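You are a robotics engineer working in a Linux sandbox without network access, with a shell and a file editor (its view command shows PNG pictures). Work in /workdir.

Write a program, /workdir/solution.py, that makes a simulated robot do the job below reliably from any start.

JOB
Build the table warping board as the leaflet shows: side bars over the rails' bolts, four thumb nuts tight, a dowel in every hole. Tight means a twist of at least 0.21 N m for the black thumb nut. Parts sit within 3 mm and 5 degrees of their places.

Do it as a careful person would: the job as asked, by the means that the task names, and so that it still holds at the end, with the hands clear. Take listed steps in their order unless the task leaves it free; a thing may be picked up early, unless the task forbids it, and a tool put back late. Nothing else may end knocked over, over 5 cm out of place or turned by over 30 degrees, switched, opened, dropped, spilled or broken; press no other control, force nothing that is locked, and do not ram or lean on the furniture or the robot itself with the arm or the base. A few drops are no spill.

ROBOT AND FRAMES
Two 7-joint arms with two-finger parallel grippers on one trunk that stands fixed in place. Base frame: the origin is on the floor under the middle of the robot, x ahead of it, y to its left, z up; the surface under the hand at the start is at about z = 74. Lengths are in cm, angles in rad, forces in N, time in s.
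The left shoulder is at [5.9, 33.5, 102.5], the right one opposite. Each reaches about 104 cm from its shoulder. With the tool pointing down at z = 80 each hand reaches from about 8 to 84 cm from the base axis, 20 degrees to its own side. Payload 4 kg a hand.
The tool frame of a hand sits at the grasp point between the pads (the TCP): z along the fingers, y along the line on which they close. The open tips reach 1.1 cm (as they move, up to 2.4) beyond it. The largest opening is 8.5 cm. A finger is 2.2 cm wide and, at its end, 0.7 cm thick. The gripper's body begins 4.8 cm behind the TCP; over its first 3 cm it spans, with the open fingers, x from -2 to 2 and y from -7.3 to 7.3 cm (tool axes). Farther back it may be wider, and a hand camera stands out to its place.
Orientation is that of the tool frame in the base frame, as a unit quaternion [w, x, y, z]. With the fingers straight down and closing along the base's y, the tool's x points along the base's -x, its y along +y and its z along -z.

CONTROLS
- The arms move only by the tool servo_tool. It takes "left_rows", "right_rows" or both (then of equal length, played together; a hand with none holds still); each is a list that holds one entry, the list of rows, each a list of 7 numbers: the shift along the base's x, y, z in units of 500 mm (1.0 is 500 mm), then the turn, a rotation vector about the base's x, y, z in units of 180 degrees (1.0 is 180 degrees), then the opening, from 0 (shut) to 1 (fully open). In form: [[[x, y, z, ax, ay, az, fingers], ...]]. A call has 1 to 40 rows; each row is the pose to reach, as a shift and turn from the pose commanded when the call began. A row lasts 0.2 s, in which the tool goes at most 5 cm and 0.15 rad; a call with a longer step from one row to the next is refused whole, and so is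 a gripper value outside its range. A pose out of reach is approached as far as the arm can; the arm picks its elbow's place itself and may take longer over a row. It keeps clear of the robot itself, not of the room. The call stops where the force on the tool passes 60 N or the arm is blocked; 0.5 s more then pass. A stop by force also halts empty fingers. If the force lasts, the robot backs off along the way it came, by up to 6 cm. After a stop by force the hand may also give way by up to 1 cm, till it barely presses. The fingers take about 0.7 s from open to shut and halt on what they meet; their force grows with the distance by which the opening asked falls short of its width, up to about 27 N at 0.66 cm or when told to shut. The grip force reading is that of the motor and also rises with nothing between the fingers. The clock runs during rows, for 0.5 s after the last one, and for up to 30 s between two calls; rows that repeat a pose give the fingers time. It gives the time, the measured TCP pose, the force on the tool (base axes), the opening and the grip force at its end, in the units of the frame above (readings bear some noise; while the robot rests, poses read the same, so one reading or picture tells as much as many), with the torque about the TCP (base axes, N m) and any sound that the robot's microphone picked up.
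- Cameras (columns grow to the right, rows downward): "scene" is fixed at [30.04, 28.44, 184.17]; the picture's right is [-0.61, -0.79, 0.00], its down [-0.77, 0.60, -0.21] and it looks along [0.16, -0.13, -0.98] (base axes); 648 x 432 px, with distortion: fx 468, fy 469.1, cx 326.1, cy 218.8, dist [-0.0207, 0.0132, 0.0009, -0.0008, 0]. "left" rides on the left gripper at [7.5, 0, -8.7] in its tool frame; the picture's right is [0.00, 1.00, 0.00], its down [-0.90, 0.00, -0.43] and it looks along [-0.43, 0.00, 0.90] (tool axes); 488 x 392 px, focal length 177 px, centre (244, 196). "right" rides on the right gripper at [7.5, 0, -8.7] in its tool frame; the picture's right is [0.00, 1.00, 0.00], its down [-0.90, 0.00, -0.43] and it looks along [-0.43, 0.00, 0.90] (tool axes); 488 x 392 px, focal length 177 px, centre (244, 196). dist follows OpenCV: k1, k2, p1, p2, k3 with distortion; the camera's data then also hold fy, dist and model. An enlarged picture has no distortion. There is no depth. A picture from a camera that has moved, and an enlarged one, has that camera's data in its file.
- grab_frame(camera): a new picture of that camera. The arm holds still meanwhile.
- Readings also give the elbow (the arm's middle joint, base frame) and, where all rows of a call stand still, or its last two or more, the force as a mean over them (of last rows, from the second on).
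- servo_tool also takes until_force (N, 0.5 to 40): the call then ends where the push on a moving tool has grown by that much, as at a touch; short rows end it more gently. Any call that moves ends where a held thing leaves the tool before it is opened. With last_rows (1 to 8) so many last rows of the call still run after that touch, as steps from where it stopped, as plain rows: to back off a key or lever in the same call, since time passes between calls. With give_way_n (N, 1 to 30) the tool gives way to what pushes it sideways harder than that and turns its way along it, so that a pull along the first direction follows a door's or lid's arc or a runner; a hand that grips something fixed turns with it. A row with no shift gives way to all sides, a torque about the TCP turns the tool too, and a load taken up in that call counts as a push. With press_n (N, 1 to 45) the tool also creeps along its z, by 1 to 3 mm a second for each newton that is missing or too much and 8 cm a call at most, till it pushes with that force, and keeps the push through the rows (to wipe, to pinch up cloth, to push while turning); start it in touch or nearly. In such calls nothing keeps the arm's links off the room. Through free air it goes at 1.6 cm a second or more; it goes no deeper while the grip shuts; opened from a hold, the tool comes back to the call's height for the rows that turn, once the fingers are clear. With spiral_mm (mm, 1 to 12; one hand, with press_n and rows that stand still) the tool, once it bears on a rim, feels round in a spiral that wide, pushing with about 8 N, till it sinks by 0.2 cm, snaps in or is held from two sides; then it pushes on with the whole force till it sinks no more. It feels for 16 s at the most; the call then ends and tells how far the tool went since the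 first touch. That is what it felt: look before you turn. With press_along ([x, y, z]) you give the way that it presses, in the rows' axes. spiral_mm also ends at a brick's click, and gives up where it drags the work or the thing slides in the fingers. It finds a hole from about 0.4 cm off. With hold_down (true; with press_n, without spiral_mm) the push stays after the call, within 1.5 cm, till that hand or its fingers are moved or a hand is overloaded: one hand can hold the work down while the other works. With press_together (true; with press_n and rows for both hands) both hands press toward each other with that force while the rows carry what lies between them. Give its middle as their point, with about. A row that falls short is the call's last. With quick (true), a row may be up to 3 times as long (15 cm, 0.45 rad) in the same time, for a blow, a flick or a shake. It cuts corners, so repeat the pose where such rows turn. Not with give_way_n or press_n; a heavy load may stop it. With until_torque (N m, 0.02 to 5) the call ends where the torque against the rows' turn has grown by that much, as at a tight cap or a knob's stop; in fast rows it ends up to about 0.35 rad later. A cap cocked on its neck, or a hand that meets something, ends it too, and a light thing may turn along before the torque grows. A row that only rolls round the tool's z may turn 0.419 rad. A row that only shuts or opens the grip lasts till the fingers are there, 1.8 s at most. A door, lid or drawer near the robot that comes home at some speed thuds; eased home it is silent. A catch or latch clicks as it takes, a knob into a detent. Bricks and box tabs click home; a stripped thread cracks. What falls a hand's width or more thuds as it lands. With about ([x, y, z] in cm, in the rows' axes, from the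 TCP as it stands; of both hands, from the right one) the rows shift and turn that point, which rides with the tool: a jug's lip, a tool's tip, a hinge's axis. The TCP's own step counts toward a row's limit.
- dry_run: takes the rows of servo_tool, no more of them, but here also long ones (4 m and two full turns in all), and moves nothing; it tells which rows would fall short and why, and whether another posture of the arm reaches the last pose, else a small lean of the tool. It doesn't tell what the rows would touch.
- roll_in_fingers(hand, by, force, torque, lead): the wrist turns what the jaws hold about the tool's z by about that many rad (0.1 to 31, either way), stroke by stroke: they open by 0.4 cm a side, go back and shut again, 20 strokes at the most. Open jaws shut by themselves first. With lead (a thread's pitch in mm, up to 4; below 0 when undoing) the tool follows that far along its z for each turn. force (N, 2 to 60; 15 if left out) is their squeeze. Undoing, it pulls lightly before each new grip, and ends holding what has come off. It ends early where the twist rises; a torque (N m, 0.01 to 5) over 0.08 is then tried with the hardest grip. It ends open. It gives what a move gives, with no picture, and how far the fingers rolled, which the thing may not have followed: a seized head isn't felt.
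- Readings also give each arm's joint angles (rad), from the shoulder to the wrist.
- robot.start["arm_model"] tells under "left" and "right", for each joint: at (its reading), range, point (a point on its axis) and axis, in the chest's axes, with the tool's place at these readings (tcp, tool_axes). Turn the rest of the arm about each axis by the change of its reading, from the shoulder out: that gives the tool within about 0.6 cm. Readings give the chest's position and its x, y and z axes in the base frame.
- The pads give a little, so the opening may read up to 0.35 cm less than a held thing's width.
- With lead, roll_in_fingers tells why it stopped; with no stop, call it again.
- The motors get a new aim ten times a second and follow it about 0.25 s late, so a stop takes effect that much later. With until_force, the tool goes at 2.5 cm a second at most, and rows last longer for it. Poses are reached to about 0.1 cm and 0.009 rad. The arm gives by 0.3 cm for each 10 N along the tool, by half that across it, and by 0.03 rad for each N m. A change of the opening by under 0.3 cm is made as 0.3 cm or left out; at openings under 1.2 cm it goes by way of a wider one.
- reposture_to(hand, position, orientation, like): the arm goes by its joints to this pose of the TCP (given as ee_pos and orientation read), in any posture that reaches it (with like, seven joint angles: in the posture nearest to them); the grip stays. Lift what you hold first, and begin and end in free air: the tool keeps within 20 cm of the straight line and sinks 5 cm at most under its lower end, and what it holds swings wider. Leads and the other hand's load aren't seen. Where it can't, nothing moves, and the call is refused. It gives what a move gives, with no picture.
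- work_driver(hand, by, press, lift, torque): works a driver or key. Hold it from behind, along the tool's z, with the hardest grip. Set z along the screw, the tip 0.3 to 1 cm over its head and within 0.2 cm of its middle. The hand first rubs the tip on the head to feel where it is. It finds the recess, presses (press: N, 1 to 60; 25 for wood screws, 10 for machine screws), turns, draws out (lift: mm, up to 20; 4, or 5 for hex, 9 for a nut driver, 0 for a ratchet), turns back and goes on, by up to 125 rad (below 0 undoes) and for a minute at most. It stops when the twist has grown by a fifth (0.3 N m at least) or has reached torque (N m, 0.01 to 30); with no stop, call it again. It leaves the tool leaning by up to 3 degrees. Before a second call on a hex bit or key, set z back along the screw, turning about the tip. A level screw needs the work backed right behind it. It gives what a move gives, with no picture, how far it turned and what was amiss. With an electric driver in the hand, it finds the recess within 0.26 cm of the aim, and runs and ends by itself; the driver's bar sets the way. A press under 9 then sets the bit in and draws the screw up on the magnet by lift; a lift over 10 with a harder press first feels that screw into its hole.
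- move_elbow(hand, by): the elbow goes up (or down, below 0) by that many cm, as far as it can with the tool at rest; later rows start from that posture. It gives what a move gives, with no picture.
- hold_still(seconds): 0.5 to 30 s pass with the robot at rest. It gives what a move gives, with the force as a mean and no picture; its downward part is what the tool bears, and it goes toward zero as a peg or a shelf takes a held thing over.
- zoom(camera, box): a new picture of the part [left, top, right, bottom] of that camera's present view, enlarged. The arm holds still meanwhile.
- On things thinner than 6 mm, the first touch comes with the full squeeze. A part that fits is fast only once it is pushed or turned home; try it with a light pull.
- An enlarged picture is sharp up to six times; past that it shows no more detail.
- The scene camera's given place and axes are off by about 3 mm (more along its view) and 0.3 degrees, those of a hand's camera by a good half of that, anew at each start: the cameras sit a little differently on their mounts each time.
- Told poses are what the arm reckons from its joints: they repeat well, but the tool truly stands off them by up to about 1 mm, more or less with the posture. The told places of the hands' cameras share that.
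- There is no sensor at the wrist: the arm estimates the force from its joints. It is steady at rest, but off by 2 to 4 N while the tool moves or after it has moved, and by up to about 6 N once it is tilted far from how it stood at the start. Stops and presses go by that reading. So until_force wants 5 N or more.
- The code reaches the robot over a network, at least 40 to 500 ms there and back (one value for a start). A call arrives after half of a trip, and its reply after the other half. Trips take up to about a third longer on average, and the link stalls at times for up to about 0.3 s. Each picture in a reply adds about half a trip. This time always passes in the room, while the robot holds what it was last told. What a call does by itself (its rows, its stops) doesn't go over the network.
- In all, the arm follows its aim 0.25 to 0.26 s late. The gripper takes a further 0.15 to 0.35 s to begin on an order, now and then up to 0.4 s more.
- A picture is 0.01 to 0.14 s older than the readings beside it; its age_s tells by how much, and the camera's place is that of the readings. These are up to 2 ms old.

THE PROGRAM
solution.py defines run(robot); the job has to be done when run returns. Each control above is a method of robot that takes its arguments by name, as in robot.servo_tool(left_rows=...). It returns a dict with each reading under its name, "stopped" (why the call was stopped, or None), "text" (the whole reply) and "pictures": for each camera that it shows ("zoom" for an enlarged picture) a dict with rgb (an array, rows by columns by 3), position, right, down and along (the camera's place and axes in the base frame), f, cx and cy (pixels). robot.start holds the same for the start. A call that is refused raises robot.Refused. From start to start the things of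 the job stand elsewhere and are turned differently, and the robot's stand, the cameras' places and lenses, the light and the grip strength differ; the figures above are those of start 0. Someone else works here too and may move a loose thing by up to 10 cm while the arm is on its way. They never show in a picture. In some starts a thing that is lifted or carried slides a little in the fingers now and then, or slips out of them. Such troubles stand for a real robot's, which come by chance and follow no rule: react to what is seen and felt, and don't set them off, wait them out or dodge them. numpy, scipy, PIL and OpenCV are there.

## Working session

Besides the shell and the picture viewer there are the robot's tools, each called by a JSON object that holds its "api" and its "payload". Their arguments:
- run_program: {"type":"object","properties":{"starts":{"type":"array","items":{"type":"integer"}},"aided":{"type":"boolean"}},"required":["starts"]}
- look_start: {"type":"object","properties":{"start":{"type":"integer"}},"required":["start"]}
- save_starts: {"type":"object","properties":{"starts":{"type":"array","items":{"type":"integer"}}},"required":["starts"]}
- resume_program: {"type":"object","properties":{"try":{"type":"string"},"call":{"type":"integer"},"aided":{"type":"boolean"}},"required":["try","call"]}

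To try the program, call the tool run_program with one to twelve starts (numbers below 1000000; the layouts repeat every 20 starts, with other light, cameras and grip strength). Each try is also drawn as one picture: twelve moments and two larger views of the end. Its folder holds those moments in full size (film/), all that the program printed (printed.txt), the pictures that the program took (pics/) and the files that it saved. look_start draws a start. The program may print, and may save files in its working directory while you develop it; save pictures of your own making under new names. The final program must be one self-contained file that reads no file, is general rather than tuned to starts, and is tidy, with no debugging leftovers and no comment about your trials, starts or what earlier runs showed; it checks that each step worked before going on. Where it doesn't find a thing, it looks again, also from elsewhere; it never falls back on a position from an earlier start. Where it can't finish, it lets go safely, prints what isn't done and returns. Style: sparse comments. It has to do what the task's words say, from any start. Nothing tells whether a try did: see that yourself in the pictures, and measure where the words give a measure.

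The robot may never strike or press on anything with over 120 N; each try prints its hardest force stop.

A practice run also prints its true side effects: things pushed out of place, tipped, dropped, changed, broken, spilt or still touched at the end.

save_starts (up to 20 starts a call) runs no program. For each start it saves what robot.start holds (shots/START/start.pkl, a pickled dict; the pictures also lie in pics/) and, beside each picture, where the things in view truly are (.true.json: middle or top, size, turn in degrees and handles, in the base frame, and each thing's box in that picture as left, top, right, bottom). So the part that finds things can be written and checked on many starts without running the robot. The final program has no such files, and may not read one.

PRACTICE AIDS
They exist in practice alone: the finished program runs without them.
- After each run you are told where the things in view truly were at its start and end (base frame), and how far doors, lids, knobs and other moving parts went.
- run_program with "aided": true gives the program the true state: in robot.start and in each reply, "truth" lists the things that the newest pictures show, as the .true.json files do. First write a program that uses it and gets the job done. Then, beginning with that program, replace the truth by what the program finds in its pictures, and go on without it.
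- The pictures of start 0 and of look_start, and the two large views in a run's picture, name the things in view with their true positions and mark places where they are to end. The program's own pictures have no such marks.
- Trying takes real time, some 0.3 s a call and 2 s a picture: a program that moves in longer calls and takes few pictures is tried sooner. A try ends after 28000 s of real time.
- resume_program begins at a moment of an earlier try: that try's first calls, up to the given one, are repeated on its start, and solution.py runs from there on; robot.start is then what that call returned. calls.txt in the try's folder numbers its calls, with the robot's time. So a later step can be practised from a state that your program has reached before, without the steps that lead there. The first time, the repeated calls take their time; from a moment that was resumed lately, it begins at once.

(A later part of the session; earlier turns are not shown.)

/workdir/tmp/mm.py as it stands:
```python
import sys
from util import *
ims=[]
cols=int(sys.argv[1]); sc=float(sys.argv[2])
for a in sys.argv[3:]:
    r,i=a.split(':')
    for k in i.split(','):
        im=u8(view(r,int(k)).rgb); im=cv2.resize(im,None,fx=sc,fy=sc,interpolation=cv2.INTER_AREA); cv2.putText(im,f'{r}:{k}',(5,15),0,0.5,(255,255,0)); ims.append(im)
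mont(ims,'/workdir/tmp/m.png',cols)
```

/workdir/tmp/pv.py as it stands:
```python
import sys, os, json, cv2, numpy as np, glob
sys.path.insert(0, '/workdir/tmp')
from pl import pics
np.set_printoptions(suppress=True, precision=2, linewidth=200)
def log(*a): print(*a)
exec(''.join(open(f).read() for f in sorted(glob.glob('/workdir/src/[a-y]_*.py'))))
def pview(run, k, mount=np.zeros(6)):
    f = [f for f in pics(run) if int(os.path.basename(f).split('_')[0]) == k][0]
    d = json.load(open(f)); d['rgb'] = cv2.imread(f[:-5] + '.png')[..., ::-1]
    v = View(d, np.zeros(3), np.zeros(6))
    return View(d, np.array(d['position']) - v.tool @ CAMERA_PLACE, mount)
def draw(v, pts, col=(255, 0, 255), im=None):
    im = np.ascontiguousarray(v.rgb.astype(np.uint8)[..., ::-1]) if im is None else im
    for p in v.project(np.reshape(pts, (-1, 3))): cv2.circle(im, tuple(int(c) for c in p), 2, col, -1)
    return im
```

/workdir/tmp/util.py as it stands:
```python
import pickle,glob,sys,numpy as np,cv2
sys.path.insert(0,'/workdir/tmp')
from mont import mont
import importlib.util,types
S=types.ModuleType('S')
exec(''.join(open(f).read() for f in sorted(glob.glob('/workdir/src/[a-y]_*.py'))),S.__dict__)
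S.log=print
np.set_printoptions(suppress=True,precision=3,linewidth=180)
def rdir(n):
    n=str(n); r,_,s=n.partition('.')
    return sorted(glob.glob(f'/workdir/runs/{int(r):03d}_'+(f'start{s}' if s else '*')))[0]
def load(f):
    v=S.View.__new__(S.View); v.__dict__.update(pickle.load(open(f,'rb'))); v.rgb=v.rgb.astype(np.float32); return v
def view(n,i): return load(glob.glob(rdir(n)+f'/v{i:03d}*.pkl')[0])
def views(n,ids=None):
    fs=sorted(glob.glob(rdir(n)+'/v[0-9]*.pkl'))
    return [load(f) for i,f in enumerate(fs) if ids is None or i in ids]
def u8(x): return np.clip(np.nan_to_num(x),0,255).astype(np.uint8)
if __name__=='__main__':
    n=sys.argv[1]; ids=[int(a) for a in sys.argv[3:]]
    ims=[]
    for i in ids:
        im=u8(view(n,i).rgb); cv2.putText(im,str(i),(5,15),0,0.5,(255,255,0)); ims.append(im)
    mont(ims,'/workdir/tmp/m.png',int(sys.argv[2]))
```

```bash
cd /workdir && cat tmp/t17.py; cat src/z_debug.py; cat src/k_run.py; W=150 ./lv 051_start401 | head -120 | tail -70
```

```text
# stale knowledge, as if things had been moved
_rng = np.random.default_rng()
_done = set()
def _off(lo=2, hi=10): return _rng.uniform(lo, hi) * unit(_rng.uniform(0, 2 * PI))
def _once(key, p=1.0):
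    if key in _done or _rng.random() > p: return False
    _done.add(key); return True
_shift = FrameWork.shift
def _sh(self, name, *a):
    if _once(name, 0.6) and not (name == 'foot' and self.laid):
        d = _off(); p = self.beams[name]
        while p.pos[0] + d[0] > 56 or p.pos[0] + d[0] < 36 and name != 'foot' or p.pos[1] + d[1] < 14: d = _off()
        log('FORCED MOVE', name, d)
        self.beams[name] = Pose.flat(p.pos + d, p.yaw + _rng.uniform(-0.3, 0.3))
    return _shift(self, name, *a)
FrameWork.shift = _sh
_npick = NutWork.pick
def _np(self, nut, grasp):
    if _once('nut%d' % (len(self.brought) // 2), 0.6):
        for _ in range(200):
            d = _off(); pose = grasp.pose + np.r_[d, 0, 0, 0]
            if grasp.arm.can_work(pose, CLEAR_HEIGHT) and clearance(self.skins[4.2], pose[:3] + 2.3 * tool_axes(pose[3:])[:, 2] + 2 * UP, pose[3:], self.bench.obstacles()) > 0.5:
                log('FORCED MOVE nut', d)
                k = np.argmin(apart(self.bench.nuts, nut.pos)); self.bench.nuts[k, :3] += d
                return _npick(self, Pose(nut.pos + d, nut.axes), grasp._replace(pose=pose))
    return _npick(self, nut, grasp)
NutWork.pick = _np
_take = DowelWork.take
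def _tk(self, point):
    b = self.bench
    if _once('rack%d' % (len(self.filled) // 6), 0.4):
        d = _off()
        while d[1] > 3 or d[0] > 6: d = _off()
        log('FORCED MOVE rack', d); b.rack = b.rack + d; b.rack_body = b.rack_body + d
    elif _once('frame', 0.12):
        d = _off(1, 6); log('FORCED MOVE frame', d)
        for k, p in list(self.beams.items()): self.beams[k] = Pose(p.pos + d, p.axes)
        self.note(self.filled); point += d
    return _take(self, point)
DowelWork.take = _tk


# ---- debug only
import pickle as _pk, time as _tm
np.set_printoptions(suppress=True, precision=2, linewidth=200)
_n = [0]
_log = open('log.txt', 'w', buffering=1)
_print = print
def log(*a): _print(*a, file=_log)
def print(*a):
    if not str(a[0]).startswith(('Trying', 'Done')): log('>>', *a); _print(*a)
    if str(a[0]).startswith('Not done'): log(__import__('traceback').format_exc())
_calls = [0]; _truth = [None]
def dump(view, name=''):
    d = dict(view.__dict__, truth=_truth[0]); d['rgb'] = np.minimum(d['rgb'], 255).astype(np.uint8)
    _pk.dump(d, open(f'v{_n[0]:03d}{name}.pkl', 'wb')); _n[0] += 1
_read = Arm.read
def _rd(self, reply, anew=False):
    _read(self, reply, anew)
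    extra = [l for l in reply['text'].split('\n') if not l.startswith(('left_', 'right_', 'chest', 'clock', 'left joints', 'right joints'))]
    log(f"  [{reply['clock']:.0f}] {self.side[0]}", self.pos, np.degrees(self.angles).round(1), 'F', np.array(reply[self.side+'_ft_force']), 'M', reply[self.side+'_moment'], 'w', self.width, 'j', self.joints.round(1), *extra)
Arm.read = _rd
_look = Arm.look
def _lk(self, *a, **k):
    v = _look(self, *a, **k); log('  view', _n[0], 'call', _calls[0]); dump(v); return v
Arm.look = _lk
def save_state(bench, **more):
    d = dict(beams={k: (p.pos, p.axes) for k, p in bench.beams.items()}, rack=bench.rack, rack_body=bench.rack_body, backdrop=bench.backdrop, standing=bench.standing, nuts=bench.nuts, mounts=[a.mount for a in bench.arms], cal=[a.calibrated for a in bench.arms], **more)
    _pk.dump(d, open(f'state{_calls[0]:04d}.pkl', 'wb')); log('STATE', _calls[0])
def load_state(bench, d):
    bench.beams.update({k: Pose(*p) for k, p in d['beams'].items()})
    bench.rack, bench.standing = (np.array(d[k], float).reshape(-1, 3) for k in ('rack', 'standing'))
    bench.nuts = np.array([(list(n) + [2.0])[:4] for n in d['nuts']], float).reshape(-1, 4)
    bench.rack_body = np.array(d.get('rack_body', []), float).reshape(-1, 3)
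    bench.backdrop = np.array(d.get('backdrop', []), float).reshape(-1, 4)
    for a, m, c in zip(bench.arms, d['mounts'], d['cal']): a.mount, a.calibrated = np.array(m), c
class _Count:
    def __init__(self, robot): self._r = robot
    def __getattr__(self, k):
        v = getattr(self._r, k)
        if k in ('start', 'Refused'): return v
        def f(**a):
            _calls[0] += 1
            if _calls[0] > 1700: raise SystemExit('call cap')
            r = v(**a); _truth[0] = r.get('truth')
            return r
        return f
_init = Bench.__init__
def _bi(self, robot): _init(self, _Count(robot))
Bench.__init__ = _bi
def _wrap(cls, name, **extra):
    f = getattr(cls, name)
    def g(self, *a):
        save_state(self.bench, step=name, args=a, **{k: getattr(self, k) for k in extra})
        return f(self, *a)
    setattr(cls, name, g)
_wrap(NutWork, 'fit_all'); _wrap(NutWork, 'fit', brought=1); _wrap(DowelWork, 'fill', filled=1, hole=1)


def run(robot):
    bench = Bench(robot)
    steps = (("the frame", FrameWork(bench).build), ("the thumb nuts", NutWork(bench).fit_all),
             ("the dowels", DowelWork(bench).fill_all))
    for index, (name, step) in enumerate(steps):
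        try:
            step()
        except Exception as trouble:
            print(f"Not done: {', '.join(name for name, _ in steps[index:])} ({trouble}).")
            break
        print(f"Done: {name}.")
    for step in (bench.let_go, bench.left.park, bench.right.park):
        try:
            step()
        except (Trouble, robot.Refused) as trouble:
            print(f"Not done: clearing the hands away ({trouble}).")
43/130: shows 1.0
43/130: carry 23
44/135: held 0.973 [-0.03  0.01  0.01] 0.004
44/135: settled 0 0.048
44/135: down 0.047
45/142: frame True [49.52, 10.02, 74.03] -89.93 ('foot', [0.08, -23.97], 0.04) ('right', [16.02, -12.01], 0.26) ('left', [-16.02, -11.97], 0.13)
45/142: STATE 142
46/144: located right [37.568, -6.062, 74.027] 0.33 0.001
53/160: calib 28 [ 0.01  0.04  0.31  0.    0.   -0.   -0.02  0.03 -0.02  0.  ] 0.015
56/166: tops [0.96 0.89 0.81 0.8  0.78 0.78 0.72 0.69 0.68 0.67 0.67 0.61]
56/166: rack 12 [[39.4, -15.8], [39.6, -20.4], [44.0, -15.8], [44.0, -20.4], [39.6, -24.8], [44.0, -24.8], [48.6, -20.2], [48.6, -15.8], [39.6, -29.2]
56/166: STATE 166
57/168: follow 1 [37.59 10.03 74.01] -89.71 0.921
57/168: frame True [49.58, 10.09, 74.01] -89.69 ('foot', [0.07, -23.93], -0.08) ('right', [16.01, -12.01], 0.25) ('left', [-16.02, -11.96], 0.14)
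58/170: nut 1 [ 31.79 -28.88  76.15] 0.99
59/172: nut 2 [ 31.77 -28.86  75.58] 0.0 0.96
60/173: plan right 4.2 [ 32.02 -28.99  77.37] [152.  -9.   0.] -0.16 0.73 212.0 [49.66 -5.89 76.4 ] None
60/173: FORCED MOVE nut [-6.51  5.76  0.  ]
61/175: nut 3 [0.02 0.37 0.02] 0.117
61/175: TROUBLE the thumb nut has moved
62/178: nut? [ 50.43 -30.73  75.8 ] 0.721
64/180: nut? [ 31.66 -28.98  75.8 ] 1.598
65/181: nut? [ 32.49 -13.52  75.8 ] 1.685
65/181: STATE 181
66/183: follow 1 [37.56 10.07 74.03] -89.74 0.933
66/183: frame True [49.54, 10.12, 74.02] -89.74 ('foot', [0.07, -23.95], 0.05) ('right', [16.02, -12.01], 0.25) ('left', [-16.02, -11.97], 0.14)
67/185: nut 1 [ 31.8  -28.86  76.14] 0.98
68/187: nut 2 [ 31.76 -28.85  75.59] 0.0 0.95
69/188: plan right 4.2 [ 32.01 -28.98  77.37] [153.  -9.  -0.] -0.16 0.9 212.0 [49.61 -5.86 76.4 ] None
70/190: nut 3 [ 0.05 -0.09  0.01] 0.970
70/190: carry 17
71/197: in hand [-0.01  0.02 -0.01] 0.006 1.0 [-1.7  -1.08  3.66]
71/197: bolt [49.58 -5.97 76.4 ] 0.92
71/197: settled 0 0.037
71/197: nut down -0.266
72/201: in hand [-0.02 -0.    0.03] 0.001 1.0 [ 0.02 -0.01  2.16]
73/205: nut 1 [49.45 -5.96 78.4 ] 0.86
74/207: nut 2 [49.51 -6.   77.98] 0.022 0.86
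74/207: on bolt [-0.09 -0.13  2.13]
74/207: rolled 5.096 5.1 0 0 [ 0.02  0.   -0.1 ]
74/207: rolled 5.096 10.2 0 0 [-0.03 -0.03 -0.17]
74/207: rolled 5.096 15.3 0 0 [-0.05 -0.06 -0.2 ]
74/207: rolled 5.096 20.4 0 0 [-0.04  0.   -0.32]
74/207: rolled 5.096 25.5 0 0 [-0.02 -0.05 -0.33]
74/207: rolled 5.096 30.6 0 0 [-0.02 -0.02 -0.47]
74/207: rolled 5.096 35.7 0 0 [-0.07 -0.02 -0.52]
74/207: rolled 2.688 38.4 1 0 [ 0.04  0.04 -0.56]
74/207: rolled 0.035 38.4 2 0 [-0.07 -0.07 -0.62]
75/230: nut 1 [49.42 -5.95 77.86] 0.8
76/232: nut 2 [49.41 -5.97 77.31] 0.021 0.79
76/232: on bolt [-0.19 -0.1   1.46]
77/234: follow 1 [37.51 10.01 74.01] -89.85 0.876
77/234: frame True [49.46, 10.08, 74.02] -89.94 ('foot', [0.2, -23.9], 0.1) ('right', [16.11, -11.94], 0.77) ('left', [-15.96, -11.94], 0.3)
77/234: shear 0.27
78/236: nut 1 [49.4  -6.   77.87] 0.78
79/238: nut 2 [49.41 -6.   77.31] 0.03 0.8
79/238: on bolt [-0.08 -0.09  1.46]
79/238: rolled 2.025 2.0 1 0 [-0.02 -0.03 -0.  ]
79/238: rolled 0.017 2.0 2 0 [-0.08 -0.07 -0.05]
80/252: follow 1 [37.43  9.81 73.97] -89.91 0.911
80/252: frame True [49.37, 9.77, 74.0] -89.93 ('foot', [-0.04, -23.86], 0.04) ('right', [15.96, -11.93], 0.3) ('left', [-16.09, -11.94], -0.27)
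80/252: shear 0.02
80/252: STATE 252
81/254: follow 1 [37.4   9.8  73.97] -89.98 0.890
81/254: frame True [49.35, 9.75, 73.97] -89.97 ('foot', [-0.05, -23.87], 0.09) ('right', [15.97, -11.95], 0.26) ('left', [-16.11, -11.94], -0.26)
82/259: nut 1 [ 25.64 -23.14  76.27] 0.15
83/261: nut 1 [ 28.96 -20.    76.18] 1.0
84/263: nut 2 [ 28.95 -20.02  75.68] 0.0 0.93
85/264: plan right 4.2 [ 28.95 -20.02  77.48] [204.   0.   0.] 0.0 0.78 234.0 [25.46 -6.25 76.4 ] None
86/268: nut 3 [ 0.1   0.06 -0.06] 0.960
```

```bash
cd /workdir && W=170 ./lv 051_start401 | grep -n -E "FORCED|DOWEL|top |TROUBLE|rack|fallen|stands" | cut -c1-190 | sed -n 1,90p
```

```text
2:5/17: rack 12 [[39.4, -15.8], [44.0, -15.8], [39.4, -20.4], [44.0, -20.4], [44.0, -25.0], [39.6, -24.8], [48.6, -15.6], [48.6, -20.2], [44.0, -29.4], [48.6, -24.8], [39.4
14:20/45: FORCED MOVE head [1.02 7.09 0.  ]
16:21/48: TROUBLE the head rail has moved
25:26/68: FORCED MOVE foot [5.88 2.66 0.  ]
27:27/70: TROUBLE the foot rail has moved
31:29/75: TROUBLE the load is not in the fingers
47:38/119: FORCED MOVE left [-6.47 -0.03  0.  ]
49:39/121: TROUBLE the side bar has moved
61:56/166: rack 12 [[39.4, -15.8], [39.6, -20.4], [44.0, -15.8], [44.0, -20.4], [39.6, -24.8], [44.0, -24.8], [48.6, -20.2], [48.6, -15.8], [39.6, -29.2], [48.6, -24.8], [44
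68:60/173: FORCED MOVE nut [-6.51  5.76  0.  ]
70:61/175: TROUBLE the thumb nut has moved
148:96/317: FORCED MOVE nut [2.7  2.27 0.  ]
150:97/321: TROUBLE the thumb nut has moved
218:128/448: rack 12 [[39.4, -15.8], [39.6, -20.4], [44.0, -20.4], [44.0, -15.8], [44.0, -24.8], [39.6, -24.8], [48.6, -20.2], [48.6, -15.8], [39.6, -29.4], [48.6, -24.8], [4
220:128/448: DOWEL right [ 48.61 -15.8   85.8 ] [202.35   0.  ] 230.730
221:129/450: top [-0.12  0.03  0.  ] 0.86
229:132/469: top [-0.06 -0.09  0.  ] 0.89
230:132/469: stands 1 1 [-0.06 -0.09 -0.  ]
232:132/469: FORCED MOVE rack [-4.71 -3.3   0.  ]
233:132/469: DOWEL right [ 39.3 -19.1  85.8] [203.11   0.  ] 227.926
234:133/471: top [ 0.63 -0.9   0.  ] 0.35
235:133/471: TROUBLE the dowel is not where it was
237:137/481: top [0.42 0.87 0.  ] 0.22
238:137/481: top [-0.42  0.75  0.  ] 0.23
239:137/481: top [-0.75 -0.51  0.  ] 0.34
240:137/481: stands 0 3 []
242:140/488: rack 10 [[39.5, -15.9], [39.7, -20.3], [39.5, -24.9], [44.1, -20.3], [44.1, -24.9], [44.1, -15.7], [39.5, -29.3], [44.1, -29.3], [48.5, -29.3], [48.3, -24.9]]
244:143/494: rack 11 [[39.5, -15.7], [39.5, -20.3], [44.1, -20.3], [44.1, -15.9], [39.5, -24.9], [44.1, -24.9], [48.5, -20.3], [39.5, -29.3], [44.1, -29.3], [48.5, -24.7], [4
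246:143/494: DOWEL right [ 44.14 -15.88  85.8 ] [204.55   0.  ] 227.907
247:144/496: top [-0.15  0.15  0.  ] 0.9
255:147/514: top [ 0.   -0.03  0.  ] 0.93
256:147/514: stands 1 1 [ 0.   -0.03  0.  ]
258:147/514: DOWEL right [ 39.54 -15.68  85.8 ] [207.69   0.  ] 224.771
259:148/516: top [-0.06 -0.06  0.  ] 0.91
267:151/536: top [-0.03 -0.06  0.  ] 0.91
268:151/536: stands 1 1 [-0.03 -0.06  0.  ]
270:151/536: DOWEL right [ 39.54 -20.28  85.8 ] [201.25   0.  ] 240.764
271:152/538: top [-0.06  0.06  0.  ] 0.87
279:155/557: top [ 0.   -0.06  0.  ] 0.93
280:155/557: stands 1 1 [-0.   -0.06 -0.  ]
282:155/557: DOWEL left [ 44.14 -20.28  85.8 ] [125.28   0.  ] 168.537
283:156/561: top [-0.15  0.03  0.  ] 0.85
291:159/582: top [-0.06  0.03  0.  ] 0.91
292:159/582: stands 1 1 [-0.06  0.03 -0.  ]
294:159/582: DOWEL right [ 48.54 -20.28  85.8 ] [197.08   0.  ] 240.312
295:160/585: top [-0.03  0.03  0.  ] 0.87
303:163/603: top [-0.03 -0.09  0.  ] 0.91
304:163/603: stands 1 1 [-0.03 -0.09  0.  ]
306:163/603: DOWEL right [ 39.54 -24.88  85.8 ] [194.19   0.  ] 243.617
307:164/606: top [-0.06  0.12  0.  ] 0.86
315:167/625: top [-0.03 -0.03  0.  ] 0.93
316:167/625: stands 1 1 [-0.03 -0.03  0.  ]
318:167/625: FORCED MOVE rack [4.95 0.99 0.  ]
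319:167/625: DOWEL right [ 49.09 -23.89  85.8 ] [192.41   0.  ] 247.125
320:168/628: top [-0.6  -0.84  0.  ] 0.88
328:171/648: top [-0.03 -0.03  0.  ] 0.88
329:171/648: stands 1 1 [-0.03 -0.03  0.  ]
331:171/648: DOWEL right [ 44.49 -28.29  85.8 ] [187.56   0.  ] 227.308
332:172/651: top [-0.51 -0.9   0.  ] 0.75
340:175/669: top [ 0.   -0.03  0.  ] 0.94
341:175/669: stands 1 1 [-0.   -0.03 -0.  ]
343:175/669: DOWEL right [ 53.49 -23.69  85.8 ] [191.53   0.  ] 222.717
344:176/671: top [ 0.21 -0.03  0.  ] 0.27
345:176/671: TROUBLE the dowel is not where it was
347:180/679: top [0.03 0.06 0.  ] 0.21
348:180/679: top [-0.33 -0.9   0.  ] 0.1
349:180/679: top [0.87 0.15 0.  ] 0.23
350:180/679: stands 0 3 []
352:183/685: rack 3 [[39.6, -29.4], [43.8, -23.8], [48.6, -29.4]]
354:183/685: DOWEL right [ 43.79 -23.77  85.8 ] [194.24   0.  ] 222.764
355:184/687: top [-0.06  0.24  0.  ] 0.43
356:184/687: TROUBLE the dowel is not where it was
358:188/695: top [-0.03  0.09  0.  ] 0.21
359:188/695: top [-0.54 -0.9   0.  ] 0.13
360:188/695: top [0.9  0.15 0.  ] 0.22
361:188/695: stands 0 3 []
363:191/701: rack 3 [[39.6, -29.4], [43.8, -23.6], [48.6, -29.2]]
365:191/701: DOWEL right [ 43.79 -23.57  85.8 ] [194.52   0.  ] 222.689
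366:192/703: top [-0.06  0.06  0.  ] 0.49
367:192/703: TROUBLE the dowel is not where it was
369:196/711: top [-0.03  0.18  0.  ] 0.2
370:196/711: top [ 0.12 -0.9   0.  ] 0.1
371:196/711: top [-0.06  0.03  0.  ] 0.22
372:196/711: stands 0 3 []
374:199/717: rack 3 [[39.6, -29.4], [43.8, -23.8], [48.6, -29.4]]
376:205/729: fallen? [np.float32(0.43), np.float32(0.15), np.float32(0.14), np.float32(0.07)]
377:208/735: fallen [30.65 -6.4  85.73] [30.07 -5.36 74.8 ] [0.3  1.   0.21]
378:211/741: fallen [ 37.7 -30.8  75. ] [ 39.6  -29.18  85.72] [0.1  0.63 1.  ]
379:214/747: fallen? [np.float32(0.18), np.float32(0.14), np.float32(0.08), np.float32(0.04)]
380:217/753: fallen [35.87 -9.7  85.3 ] [30.53 -6.36 76.27] [0.   0.29 0.49]
```

```bash
cd /workdir && python3 tmp/mm.py 2 1.5 51.401:184,192 && cat tmp/hd.py
```

```text
import sys, glob, re, pickle
from pv import *
def mk(run, k):
    r, s = run.split('.')
    v = View.__new__(View); v.__dict__.update(pickle.load(open(glob.glob(f'/workdir/runs/{int(r):03d}_start{s}/v{k:03d}*.pkl')[0], 'rb'))); v.rgb = unclipped(v.rgb); return v
def skin_of(ends):
    axis = normalised(ends[1] - ends[0]); side = normalised(np.cross([0.6, 0.8, 0], axis))
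    P = Pose(ends[0], np.c_[side, np.cross(axis, side), axis])
    return P(np.vstack([r * circle(36) + h * UP for r, h in ((0.46, 0), (0.6, 0.3), (0.6, 10.7), (0.46, 11))]))
if __name__ == '__main__':
    ims = []
    for k in (134, 170, 176):
        v = mk('41.302', k); hand = Pose(v.tcp, v.tool)
        held = upright(GRASP_DEPTH * UP, DOWEL_LENGTH) @ tool_axes((0, 0, 0)) + 0.9 * UP
        ends, shown = fit_dowel([v], hand(held), (0.12, 0.05, 0.6), (0.005, 0.06), v.tool[:, 1])
        print(held, hand.inverse()(ends), shown, [(t['centre'], t['tilt']) for t in v.truth if 'dowel' in t['name'] and apart(t['centre'], v.tcp) < 2], hand(held).mean(0))
        im = cv2.resize(np.clip(v.rgb * 1.6, 0, 255).astype(np.uint8)[..., ::-1], None, fx=2, fy=2)
        for e, c in ((hand(held), (255, 0, 255)), (ends, (0, 255, 0))):
            for p in v.project(outline(v, skin_of(e), 0.3)[0]): cv2.circle(im, tuple(int(2 * a) for a in p), 1, c, -1)
        ims.append(im[60:720, 320:660])
    cv2.imwrite('m.png', np.hstack(ims))
```

View /workdir/tmp/m.png

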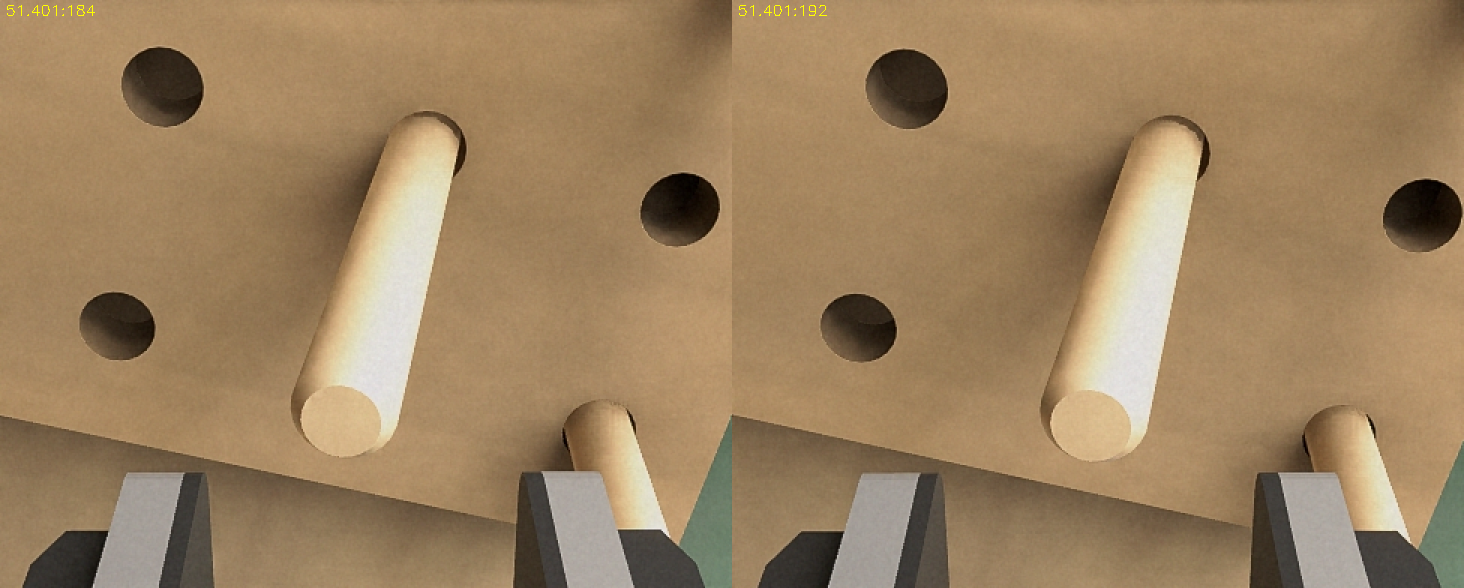

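```bash
cd /workdir && cat src/f_plan.py; W=170 ./lv 051_start401 | grep -E "fallen " | cut -c1-150 | awk '{print}' | sed -n 1,60p
```

```text
# Places in the frame of the head rail; the bolts are listed in the order in which they get their nuts.
MIDDLE, FOOT_PLACE = Pose.flat([0, -12, 0], 0), Pose.flat([0, -24, 0], 0)
BAR_PLACES = {"right": Pose.flat([16, -12, 0], PI / 2), "left": Pose.flat([-16, -12, 0], PI / 2)}
BOLTS = (("head", "right"), ("foot", "right"), ("head", "left"), ("foot", "left"))
SHAPES = {"head": HEAD, "right": BAR, "left": BAR, "foot": FOOT}


def frame_shape():
    """The joined frame, about its middle."""
    shape = Shape("frame", 36.0, [])
    for name, place in {"head": Pose.flat([0, 0, 0], 0), "foot": FOOT_PLACE, **BAR_PLACES}.items():
        part, place = SHAPES[name], MIDDLE.inverse() * place
        use = part.uppermost
        shape.add(place(part.points[use]), part.normals[use] @ place.axes.T, part.drops[use], part.groups[use])
    return shape


FRAME = frame_shape()


def bolt_place(rail, bar):
    return np.array([16.0 if bar == "right" else -16.0, 0.0 if rail == "head" else -24.0, THICK])


class Ground:
    """Where the table has been seen bare."""
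    STEP = 0.25

    def __init__(self, z):
        self.grid = plane_grid([50, 10, z], (45, 75), self.STEP)
        self.bare = np.zeros(self.grid.shape[:2], bool)

    def add(self, view):
        near = np.linalg.norm(self.grid - view.origin, axis=-1) < 70
        self.bare |= ndimage.binary_opening(near & bare_table(view, self.grid, 0.8), iterations=2)

    def room(self, head):
        """Distance from each cell to what is not bare (below zero inside), once the head rail is away."""
        local = np.abs(head.inverse()(self.grid))
        bare = self.bare | (local[..., 0] < HEAD.length / 2 + 1.0) & (local[..., 1] < 3.6)
        specks, count = ndimage.label(~bare)
        bare |= np.isin(specks, np.flatnonzero(np.bincount(specks.ravel(), minlength=count) < 30))
        return self.STEP * (ndimage.distance_transform_edt(bare) - ndimage.distance_transform_edt(~bare))

    def backdrop(self, head, x):
        """What stands beyond x, as cylinders that rise steeply from its edge."""
        points, depth = self.grid[::8, ::8], -self.room(head)[::8, ::8]
        near = (points[..., 0] > x) & (depth > 0) & (depth < 14)
        return cylinders(points[near] + (1 + 2 * depth[near, None]) * UP, 1.2)

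    def at(self, image, points):
        cells = np.round((points[..., :2] - self.grid[0, 0, :2]) / self.STEP).astype(int)
        return image[np.clip(cells[..., 0], 0, image.shape[0] - 1), np.clip(cells[..., 1], 0, image.shape[1] - 1)]


def choose_site(ground, head, dowels, arms):
    """The pose of the head rail that leaves most room around the board and has all bolts within reach."""
    lines = (([-16, 0], [16, 0], 4.0), ([-16, -24], [16, -24], 3.0), ([16, -24], [16, 0], 2.8),
             ([-16, -24], [-16, 0], 2.7), ([-17.5, -25.5], [17.5, -25.5], 1.2), ([17.5, -25.5], [17.5, 1.5], 1.2),
             ([-17.5, -25.5], [-17.5, 1.5], 1.2), ([16, -14], [16, -10], 4.2))
    spots = np.vstack([np.linspace([*a, 0], [*b, 0], 17) for a, b, _ in lines])
    needs, room = np.repeat([need for _, _, need in lines], 17), ground.room(head)
    bolts = np.array([bolt_place(*bolt) for bolt in BOLTS])
    handles = np.array([[0, 0, 0], FOOT_PLACE.pos] + [place.pos for place in BAR_PLACES.values()])

    def spare(places, yaw):
        def world(points):
            return places[:, None] + points @ about_z(yaw).T

        margins = [(ground.at(room, world(spots)) - needs).min(1),
                   np.max([arm.reach_margin(world(bolts) + 2.7 * UP) for arm in arms], 0).min(1),
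                   arms[0].reach_margin(world(handles) + 3 * UP).min(1)]
        if len(dowels):
            margins.append(apart(world(np.vstack([bolts, handles]))[:, :, None], dowels).min((1, 2)) - 7.8)
        return np.min(margins, 0)

    if spare(head.pos[None], head.yaw)[0] > 0.6 and abs(wrap(head.yaw + PI / 2)) < 0.4 and head.tilt < 0.015:
        return Pose.flat(head.pos, head.yaw)
    places = plane_grid([55, 15, ground.grid[0, 0, 2]], (15, 22), 0.5).reshape(-1, 3)
    options = []
    for yaw in np.linspace(-0.3, 0.3, 21) - PI / 2:
        margin = spare(places, yaw)
        worth = np.minimum(margin, 1.5) - 0.02 * apart(places, head.pos) - abs(yaw + PI / 2)
        options.append((worth.max(), Pose.flat(places[worth.argmax()], yaw)))
    return max(options, key=lambda option: option[0])[1]


def hand_skin(opening):
    """Points on the fingers, knuckles, body and camera, from the middle of the fingertips."""
    jaw = opening / 2
    boxes = [(-1.1, 1.1, jaw, jaw + 0.7, 0, 0), (-1.1, 1.1, jaw, jaw + 1.35, 0.65, 2.8),
             (-1.4, 1.4, jaw, jaw + 3.2, 3.9, 4.7), (-2, 2, 0, jaw + 4, 5.5, 6.4), (-2, 2, 0, 7.0, 7.2, 11),
             (-5.5, -3, 0, 1.7, 10.3, 14), (6.3, 9.9, 0, 1.6, 10.4, 13), (-3.8, 3.8, 0, 3.8, 11.9, 18)]
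    points = []
    for x0, x1, y0, y1, low, high in boxes:
        spans = [np.linspace(a, b, int((b - a) / step) + 2)
                 for a, b, step in ((x0, x1, 1), (y0, y1, 1), (low, high, 2))]
        points += [(x, side * y, -h) for x, y, h in itertools.product(*spans) for side in (-1, 1)
                   if x in (x0, x1) or y in (y0, y1) or h == low]
    return np.unique(points, axis=0)


def room_at(points, obstacles, headroom):
    """For each point, the level gap to the upright cylinders (x, y, radius, top) that come up to its height."""
    obstacles = obstacles[obstacles[:, 3] + headroom > points[:, 2].min()]
    gaps = cdist(points[:, :2], obstacles[:, :2]) - obstacles[:, 2]
    return np.where(points[:, 2:] < obstacles[:, 3] + headroom, gaps, np.inf).min(1, initial=5.0)


def clearance(skin, tips, angles, obstacles, headroom=0.4):
    """Level gap between the hand and the obstacles as it comes straight down."""
    return room_at(tips + skin @ tool_axes(angles).T, obstacles[apart(obstacles, tips) < 22], headroom).min()


def detours(start, end):
    """The straight way and ways that swing out to either side of it, but not toward the table's edge."""
    way = end - start
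    aside = np.r_[unit(np.arctan2(way[1], way[0]) + PI / 2), 0, 0, 0]
    turns = [start + share * way + swing * aside for share in (0.0, 0.25, 0.5) for swing in (-20, -12, -6, 6, 12, 20)]
    return [[end]] + [[turn, end] for turn in turns if turn[0] > min(start[0], end[0], 36)]


def low_route(waypoints, body, obstacles):
    """Poses along the waypoints that keep the body (points in the tool's frame) just clear of all that is under it."""
    poses = [waypoints[0]]
    for a, b in zip(waypoints, waypoints[1:]):
        count = int(max(apart(a, b) / 2.0, np.abs(b - a)[3:].sum() / 0.1)) + 1
        poses += list(np.linspace(a, b, count + 1)[1:])
    poses = np.array(poses)
    for pose in poses:
        points = at_height(pose, 0) + body @ tool_axes(pose[3:]).T
        near = obstacles[apart(obstacles, pose) < apart(points, pose).max() + 4]
        under = np.where(cdist(points[:, :2], near[:, :2]) < near[:, 2] + 1.0, near[:, 3], 0)
        pose[2] = (under.max(1, initial=TABLE + 1.2) - points[:, 2]).max() + 1.0
    poses[:, 2] = ndimage.maximum_filter1d(poses[:, 2], 3)
    return poses


def cylinders(tops, radius):
    tops = np.reshape(tops, (-1, 3))
    return np.c_[tops[:, :2], np.full(len(tops), radius), tops[:, 2]]
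208/735: fallen [30.65 -6.4  85.73] [30.07 -5.36 74.8 ] [0.3  1.   0.21]
211/741: fallen [ 37.7 -30.8  75. ] [ 39.6  -29.18  85.72] [0.1  0.63 1.  ]
217/753: fallen [35.87 -9.7  85.3 ] [30.53 -6.36 76.27] [0.   0.29 0.49]
220/759: fallen [29.74 -5.72 74.93] [33.77 -8.32 84.83] [0.07 0.24 0.  ]
238/796: fallen [39.46 25.64 85.63] [39.68 25.88 74.63] [0.37 1.   0.3 ]
241/802: fallen [35.12 25.6  85.55] [33.77 27.61 74.82] [0.   1.   0.02]
250/820: fallen [50.   57.08 86.17] [50.94 62.31 76.54] [0.3  0.47 0.66]
253/826: fallen [53.88 58.96 84.35] [52.95 64.18 74.71] [0.42 0.27 0.49]
259/838: fallen [52.56 63.26 81.36] [49.25 71.77 75.23] [0.03 0.89 0.85]
262/844: fallen [55.48 59.25 85.11] [52.42 63.53 75.45] [0.22 0.3  0.67]
271/862: fallen [52.41 63.45 84.32] [48.62 67.93 75.02] [0.47 0.64 0.82]
274/868: fallen [50.56 61.14 77.04] [53.15 65.01 87.01] [0.55 0.97 0.91]
277/874: fallen [50.62 61.21 77.78] [53.19 64.94 87.81] [0.64 0.97 0.81]
294/916: fallen [33.57 65.74 78.2 ] [39.38 66.51 87.52] [0.48 0.91 0.31]
297/922: fallen [35.78 55.78 76.75] [39.6  58.47 86.71] [0.35 0.49 0.44]
303/934: fallen [33.42 65.71 78.  ] [39.36 66.78 87.2 ] [0.48 0.89 0.26]
306/940: fallen [37.63 59.67 74.75] [41.02 61.25 85.09] [0.35 0.73 0.96]
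315/958: fallen [36.3  58.36 85.94] [31.84 62.23 76.66] [0.33 0.67 0.64]
318/964: fallen [32.59 62.53 76.97] [36.25 58.18 86.39] [0.5  0.72 0.57]
324/976: fallen [40.36 56.87 85.55] [38.08 59.98 75.24] [0.29 0.54 0.63]
327/982: fallen [43.6  57.85 76.48] [34.85 59.43 82.97] [0.12 0.67 1.  ]
342/1013: fallen [30.67 -6.45 85.66] [29.1  -3.86 75.08] [0.31 1.   0.09]
351/1031: fallen [35.83 -9.85 85.91] [30.58 -6.34 76.9 ] [0.01 0.44 0.49]
354/1037: fallen [29.92 -5.92 74.74] [34.02 -8.2  84.69] [0.06 0.28 0.  ]
360/1049: fallen [ 48.55 -29.34  85.67] [ 47.91 -27.09  74.92] [0.   1.   0.23]
363/1055: fallen [ 43.82 -23.7   85.74] [ 41.91 -19.57  75.73] [0.   0.91 0.05]
387/1129: fallen [30.71 -6.33 85.53] [27.99 -6.8  74.89] [0. 1. 0.]
390/1135: fallen [30.51 -6.37 85.57] [35.24 -6.28 75.64] [0.03 1.   0.38]
396/1147: fallen [ 42.2  -10.54  86.89] [ 41.67 -10.81  75.9 ] [0.54 0.42 0.91]
399/1153: fallen [35.19 -6.42 85.52] [30.96 -4.44 75.56] [0.   0.95 0.05]
405/1165: fallen [30.64 -6.39 85.72] [30.01 -5.54 74.77] [0.29 1.   0.26]
408/1171: fallen [30.14 -5.67 74.71] [30.65 -6.39 85.67] [0.28 0.32 1.  ]
429/1218: fallen [43.06 56.41 85.53] [37.83 60.03 76.55] [0.33 0.3  0.82]
432/1224: fallen [36.24 58.49 86.04] [31.79 62.2  76.69] [0.37 0.63 0.75]
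438/1236: fallen [61.13 19.09 76.67] [61.16 27.11 84.19] [0.33 0.51 0.  ]
444/1248: fallen [39.38 57.46 86.12] [38.12 60.28 75.56] [0.24 0.51 0.63]
447/1254: fallen [35.27 61.98 86.18] [34.13 66.97 76.45] [0.16 0.47 0.95]
453/1266: fallen [33.59 65.75 78.24] [38.47 67.01 88.01] [0.47 0.92 0.22]
456/1272: fallen [37.62 59.51 74.93] [41.18 61.41 85.16] [0.37 0.55 0.96]
477/1327: fallen [35.03 -6.4  85.81] [34.35 -4.79 74.95] [0.28 1.   0.15]
480/1333: fallen [31.15 -7.29 88.31] [29.06 -4.29 77.94] [0.36 0.22 0.3 ]
489/1353: fallen [30.67 -6.39 85.74] [29.58 -4.82 74.91] [0.33 1.   0.13]
492/1359: fallen [30.68 -6.47 85.7 ] [28.68 -3.61 75.27] [0.27 0.77 0.32]
501/1377: fallen [ 43.83 -23.68  85.7 ] [ 41.84 -19.63  75.67] [0.   0.9  0.06]
510/1396: fallen [39.41 25.62 85.82] [40.27 26.77 74.91] [0.23 1.   0.18]
513/1402: fallen [35.19 25.63 85.6 ] [32.78 27.02 74.96] [0.03 0.99 0.  ]
522/1420: fallen [32.5  62.32 75.58] [36.71 58.   84.77] [0.36 0.72 0.5 ]
525/1426: fallen [36.58 58.23 85.27] [31.86 62.47 76.28] [0.42 0.32 0.53]
534/1444: fallen [39.17 57.59 86.04] [37.75 60.62 75.56] [0.39 0.55 0.75]
537/1450: fallen [35.49 58.99 85.28] [32.76 62.42 75.19] [0.4  0.61 0.56]
543/1462: fallen [33.48 65.68 77.73] [38.24 66.98 87.56] [0.52 0.76 0.2 ]
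546/1468: fallen [33.32 64.39 73.17] [38.36 65.84 82.85] [0.43 0.54 0.71]
563/1503: fallen [35.02 -6.41 85.63] [34.38 -5.41 74.7 ] [0.29 1.   0.25]
566/1509: fallen [39.5  -6.41 85.71] [39.04 -4.84 74.83] [0.3  1.   0.23]
572/1521: fallen [39.47 -6.36 85.67] [38.95 -5.44 74.72] [0.29 1.   0.23]
575/1527: fallen [35.2  -6.43 85.49] [30.93 -4.25 75.59] [0.   0.96 0.13]
581/1539: fallen [29.81 -4.94 74.96] [30.64 -6.41 85.83] [0.3  0.16 1.  ]
584/1545: fallen [30.63 -6.43 85.72] [29.72 -4.68 74.89] [0.31 1.   0.14]
593/1563: fallen [ 43.84 -23.7   85.71] [ 41.53 -19.09  76.  ] [0.   0.91 0.  ]
608/1594: fallen [32.55 62.3  75.6 ] [36.66 58.06 84.88] [0.35 0.87 0.27]
```

```bash
cd /workdir && for d in runs/04[1-9]_start* runs/05[01]_start* runs/03[7-9]_start*; do [ -f $d/log.txt ] && [ $d != runs/051_start401 ] && grep -h "^fallen \[" $d/log.txt | cut -c1-110 | sed "s|^|${d#runs/} |"; done | head -90
```

```text
041_start302 fallen [39.76 36.09 76.98] [50.66 37.59 76.96] [1.   0.98 0.98]
041_start302 fallen [39.78 36.05 76.99] [50.68 37.54 76.96] [1.   1.   0.99]
041_start302 fallen [44.85 15.22 74.57] [39.79 24.99 74.69] [1. 1. 1.]
041_start302 fallen [52.76 29.63 77.14] [42.35 32.06 74.58] [1.   0.88 1.  ]
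041_start302 fallen [52.77 29.58 77.14] [42.35 32.01 74.57] [1.   0.94 1.  ]
041_start302 fallen [52.8  29.61 77.11] [42.38 32.05 74.56] [1.   0.87 1.  ]
041_start302 fallen [52.76 29.6  77.14] [42.35 32.03 74.57] [1.   0.88 1.  ]
041_start302 fallen [52.79 29.61 77.07] [42.36 32.05 74.56] [1.   0.92 1.  ]
041_start302 fallen [52.77 29.59 77.16] [42.36 32.02 74.58] [1.   0.92 1.  ]
041_start302 fallen [52.78 29.61 77.12] [42.36 32.04 74.55] [1.   0.89 1.  ]
041_start302 fallen [52.78 29.61 77.09] [42.36 32.04 74.55] [1.   0.89 1.  ]
041_start302 fallen [52.78 29.61 77.11] [42.37 32.04 74.54] [1.   0.91 1.  ]
041_start302 fallen [52.78 29.61 77.13] [42.36 32.04 74.57] [1.   0.88 1.  ]
041_start302 fallen [52.78 29.61 77.09] [42.36 32.04 74.55] [1.   0.84 1.  ]
041_start302 fallen [52.77 29.58 77.08] [42.34 32.02 74.57] [1.   0.88 1.  ]
041_start302 fallen [52.77 29.63 77.08] [42.34 32.06 74.54] [1.  0.9 1. ]
041_start302 fallen [52.73 29.57 77.13] [42.31 32.   74.55] [1.   0.96 1.  ]
041_start302 fallen [52.77 29.6  77.12] [42.35 32.03 74.57] [1.   0.87 1.  ]
041_start302 fallen [52.77 29.6  77.11] [42.35 32.03 74.56] [1.   0.92 1.  ]
041_start302 fallen [52.77 29.58 77.07] [42.34 32.01 74.54] [1.   0.92 1.  ]
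041_start302 fallen [52.79 29.59 77.08] [42.37 32.02 74.55] [1.   0.93 1.  ]
041_start302 fallen [52.78 29.58 77.11] [42.36 32.02 74.56] [1.   0.93 1.  ]
041_start302 fallen [52.77 29.6  77.14] [42.35 32.03 74.57] [1.   0.86 1.  ]
041_start302 fallen [52.77 29.63 77.1 ] [42.34 32.06 74.57] [1.   0.95 1.  ]
041_start302 fallen [52.78 29.62 77.13] [42.37 32.05 74.56] [0.98 0.89 1.  ]
049_start414 fallen [49.26 23.01 74.53] [41.71 31.01 74.54] [1. 1. 1.]
049_start414 fallen [49.23 22.98 74.52] [41.68 30.99 74.57] [1. 1. 1.]
049_start414 fallen [43.17 34.97 76.92] [42.81 45.96 76.9 ] [1. 1. 1.]
049_start414 fallen [43.16 34.99 76.93] [42.8  45.98 76.9 ] [1. 1. 1.]
049_start414 fallen [45.5  19.88 74.51] [39.73 29.25 74.53] [1. 1. 1.]
049_start414 fallen [51.08 18.92 74.53] [41.45 24.23 74.56] [1. 1. 1.]
049_start414 fallen [51.1  18.93 74.53] [41.47 24.24 74.55] [1. 1. 1.]
050_start442 fallen [40.46 24.76 74.81] [48.95 31.76 74.77] [1. 1. 1.]
050_start442 fallen [40.5  24.75 74.79] [48.99 31.75 74.78] [1. 1. 1.]
050_start442 fallen [45.41 14.72 74.73] [40.4  24.51 74.83] [1. 1. 1.]
050_start450 fallen [35.3  23.87 74.72] [45.06 28.94 74.65] [0.96 1.   0.83]
050_start450 fallen [35.27 23.85 74.73] [45.03 28.93 74.66] [0.93 1.   0.81]
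050_start450 fallen [41.01 10.24 74.69] [35.18 19.56 74.68] [1. 1. 1.]
050_start491 fallen [44.22 29.66 77.14] [44.45 40.66 77.02] [1. 1. 1.]
050_start491 fallen [44.22 29.64 77.11] [44.44 40.64 76.98] [1. 1. 1.]
051_start406 fallen [56.19 59.61 84.3 ] [55.65 63.69 74.1 ] [0.36 0.33 0.1 ]
051_start406 fallen [54.98 58.4  84.19] [56.07 62.89 74.21] [0.18 0.33 0.26]
051_start406 fallen [36.51 25.78 85.51] [35.44 27.23 74.66] [0. 1. 0.]
051_start406 fallen [59.32 15.04 84.01] [62.48 18.12 73.94] [0.56 0.26 0.65]
051_start406 fallen [62.3  16.84 83.39] [67.67 20.52 74.52] [0.58 0.58 0.63]
051_start406 fallen [61.68 60.7  86.69] [59.67 65.3  76.9 ] [0.3  0.28 0.36]
051_start406 fallen [57.84 56.43 85.34] [55.4  62.56 76.54] [0.2  0.19 0.45]
051_start406 fallen [59.   16.44 74.69] [68.98 21.07 74.67] [1. 1. 1.]
051_start406 fallen [59.02 16.46 74.68] [69.   21.08 74.65] [1. 1. 1.]
051_start406 fallen [45.92  5.03 74.66] [40.57 14.64 74.71] [1. 1. 1.]
039_start103 fallen [50.06  1.89 74.75] [49.15 12.85 74.72] [1. 1. 1.]
039_start103 fallen [50.07  1.87 74.74] [49.15 12.84 74.73] [1. 1. 1.]
039_start103 fallen [49.27  2.07 74.73] [46.85 12.8  74.72] [1. 1. 1.]
039_start103 fallen [49.26  2.03 74.72] [46.85 12.77 74.7 ] [1. 1. 1.]
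039_start103 fallen [54.43  4.69 74.71] [48.05 13.65 74.69] [1. 1. 1.]
039_start103 fallen [54.44  4.69 74.72] [48.07 13.65 74.72] [1. 1. 1.]
039_start103 fallen [47.66  8.25 75.25] [58.31  8.49 77.98] [0.83 0.65 0.67]
039_start103 fallen [47.68  8.23 75.16] [58.32  8.46 77.94] [0.82 0.58 0.67]
039_start103 fallen [57.34  8.43 77.62] [46.79  8.21 74.52] [0.96 0.08 1.  ]
039_start103 fallen [57.35  8.43 77.65] [46.8   8.22 74.54] [0.96 0.   1.  ]
039_start103 fallen [59.29  9.4  84.97] [54.    8.33 75.39] [0.27 0.34 0.62]
039_start103 fallen [46.95  8.24 74.04] [53.19  7.43 83.07] [0.65 1.   0.38]
039_start103 fallen [54.98 62.31 85.69] [55.86 66.94 75.74] [0.11 0.33 0.76]
039_start103 fallen [56.08 65.78 75.69] [54.52 69.02 86.08] [0.4  0.83 0.  ]
039_start103 fallen [65.04 68.47 76.05] [63.03 73.14 85.8 ] [0.26 0.93 0.64]
039_start103 fallen [ 42.8  -21.56  75.19] [ 44.71 -18.94  85.7 ] [0.27 0.65 1.  ]
039_start103 fallen [ 55.3  -21.65  75.27] [ 53.61 -18.93  85.8 ] [0.32 0.57 1.  ]
039_start103 fallen [ 42.84 -25.43  75.08] [ 44.72 -23.53  85.76] [0.3  0.81 1.  ]
039_start103 fallen [ 44.55 -18.92  85.85] [ 47.85 -21.3   75.63] [0.16 1.   0.73]
039_start103 fallen [ 42.88 -26.27  75.27] [ 43.   -15.5   77.51] [0.76 0.66 0.06]
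039_start103 fallen [ 52.97 -25.29  76.49] [ 42.12 -24.8   74.75] [0.09 1.   0.57]
039_start103 fallen [43.87 18.34 74.73] [54.58 20.83 74.71] [1. 1. 1.]
039_start103 fallen [43.89 18.31 74.75] [54.6  20.8  74.71] [1. 1. 1.]
039_start103 fallen [42.86 18.85 74.75] [53.77 20.29 74.68] [1. 1. 1.]
039_start103 fallen [42.9  18.84 74.76] [53.8  20.28 74.72] [1. 1. 1.]
039_start103 fallen [40.35 26.69 74.72] [51.29 27.77 74.7 ] [1. 1. 1.]
039_start103 fallen [40.35 26.67 74.74] [51.3  27.75 74.7 ] [1. 1. 1.]
039_start103 fallen [40.36 26.39 74.71] [51.3  27.47 74.67] [1. 1. 1.]
039_start103 fallen [28.96  6.98 77.14] [39.94  7.58 77.06] [0.99 1.   1.  ]
039_start103 fallen [28.95  6.99 77.18] [39.93  7.59 77.08] [0.99 1.   1.  ]
039_start107 fallen [47.83  5.36 82.  ] [48.89 13.09 74.25] [0.34 0.26 1.  ]
039_start107 fallen [49.39  2.32 74.62] [48.77 13.3  74.65] [0.5  0.82 1.  ]
039_start107 fallen [49.44  2.34 74.6 ] [48.82 13.32 74.61] [0.44 0.82 1.  ]
039_start107 fallen [48.78  2.3  74.64] [48.15 13.29 74.61] [1. 1. 1.]
039_start107 fallen [47.88  2.26 74.62] [47.24 13.24 74.62] [1. 1. 1.]
039_start107 fallen [47.41  2.21 74.65] [46.77 13.19 74.63] [1. 1. 1.]
039_start107 fallen [37.21 15.33 74.65] [42.52  5.7  74.68] [1. 1. 1.]
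039_start107 fallen [ 30.24 -15.39  75.14] [34.73 -5.64 77.53] [1.   0.87 0.9 ]
039_start107 fallen [ 30.26 -15.39  75.14] [34.74 -5.64 77.55] [1.   0.84 0.89]
039_start114 fallen [45.06 30.14 74.38] [45.61 40.66 77.56] [1. 1. 1.]
```

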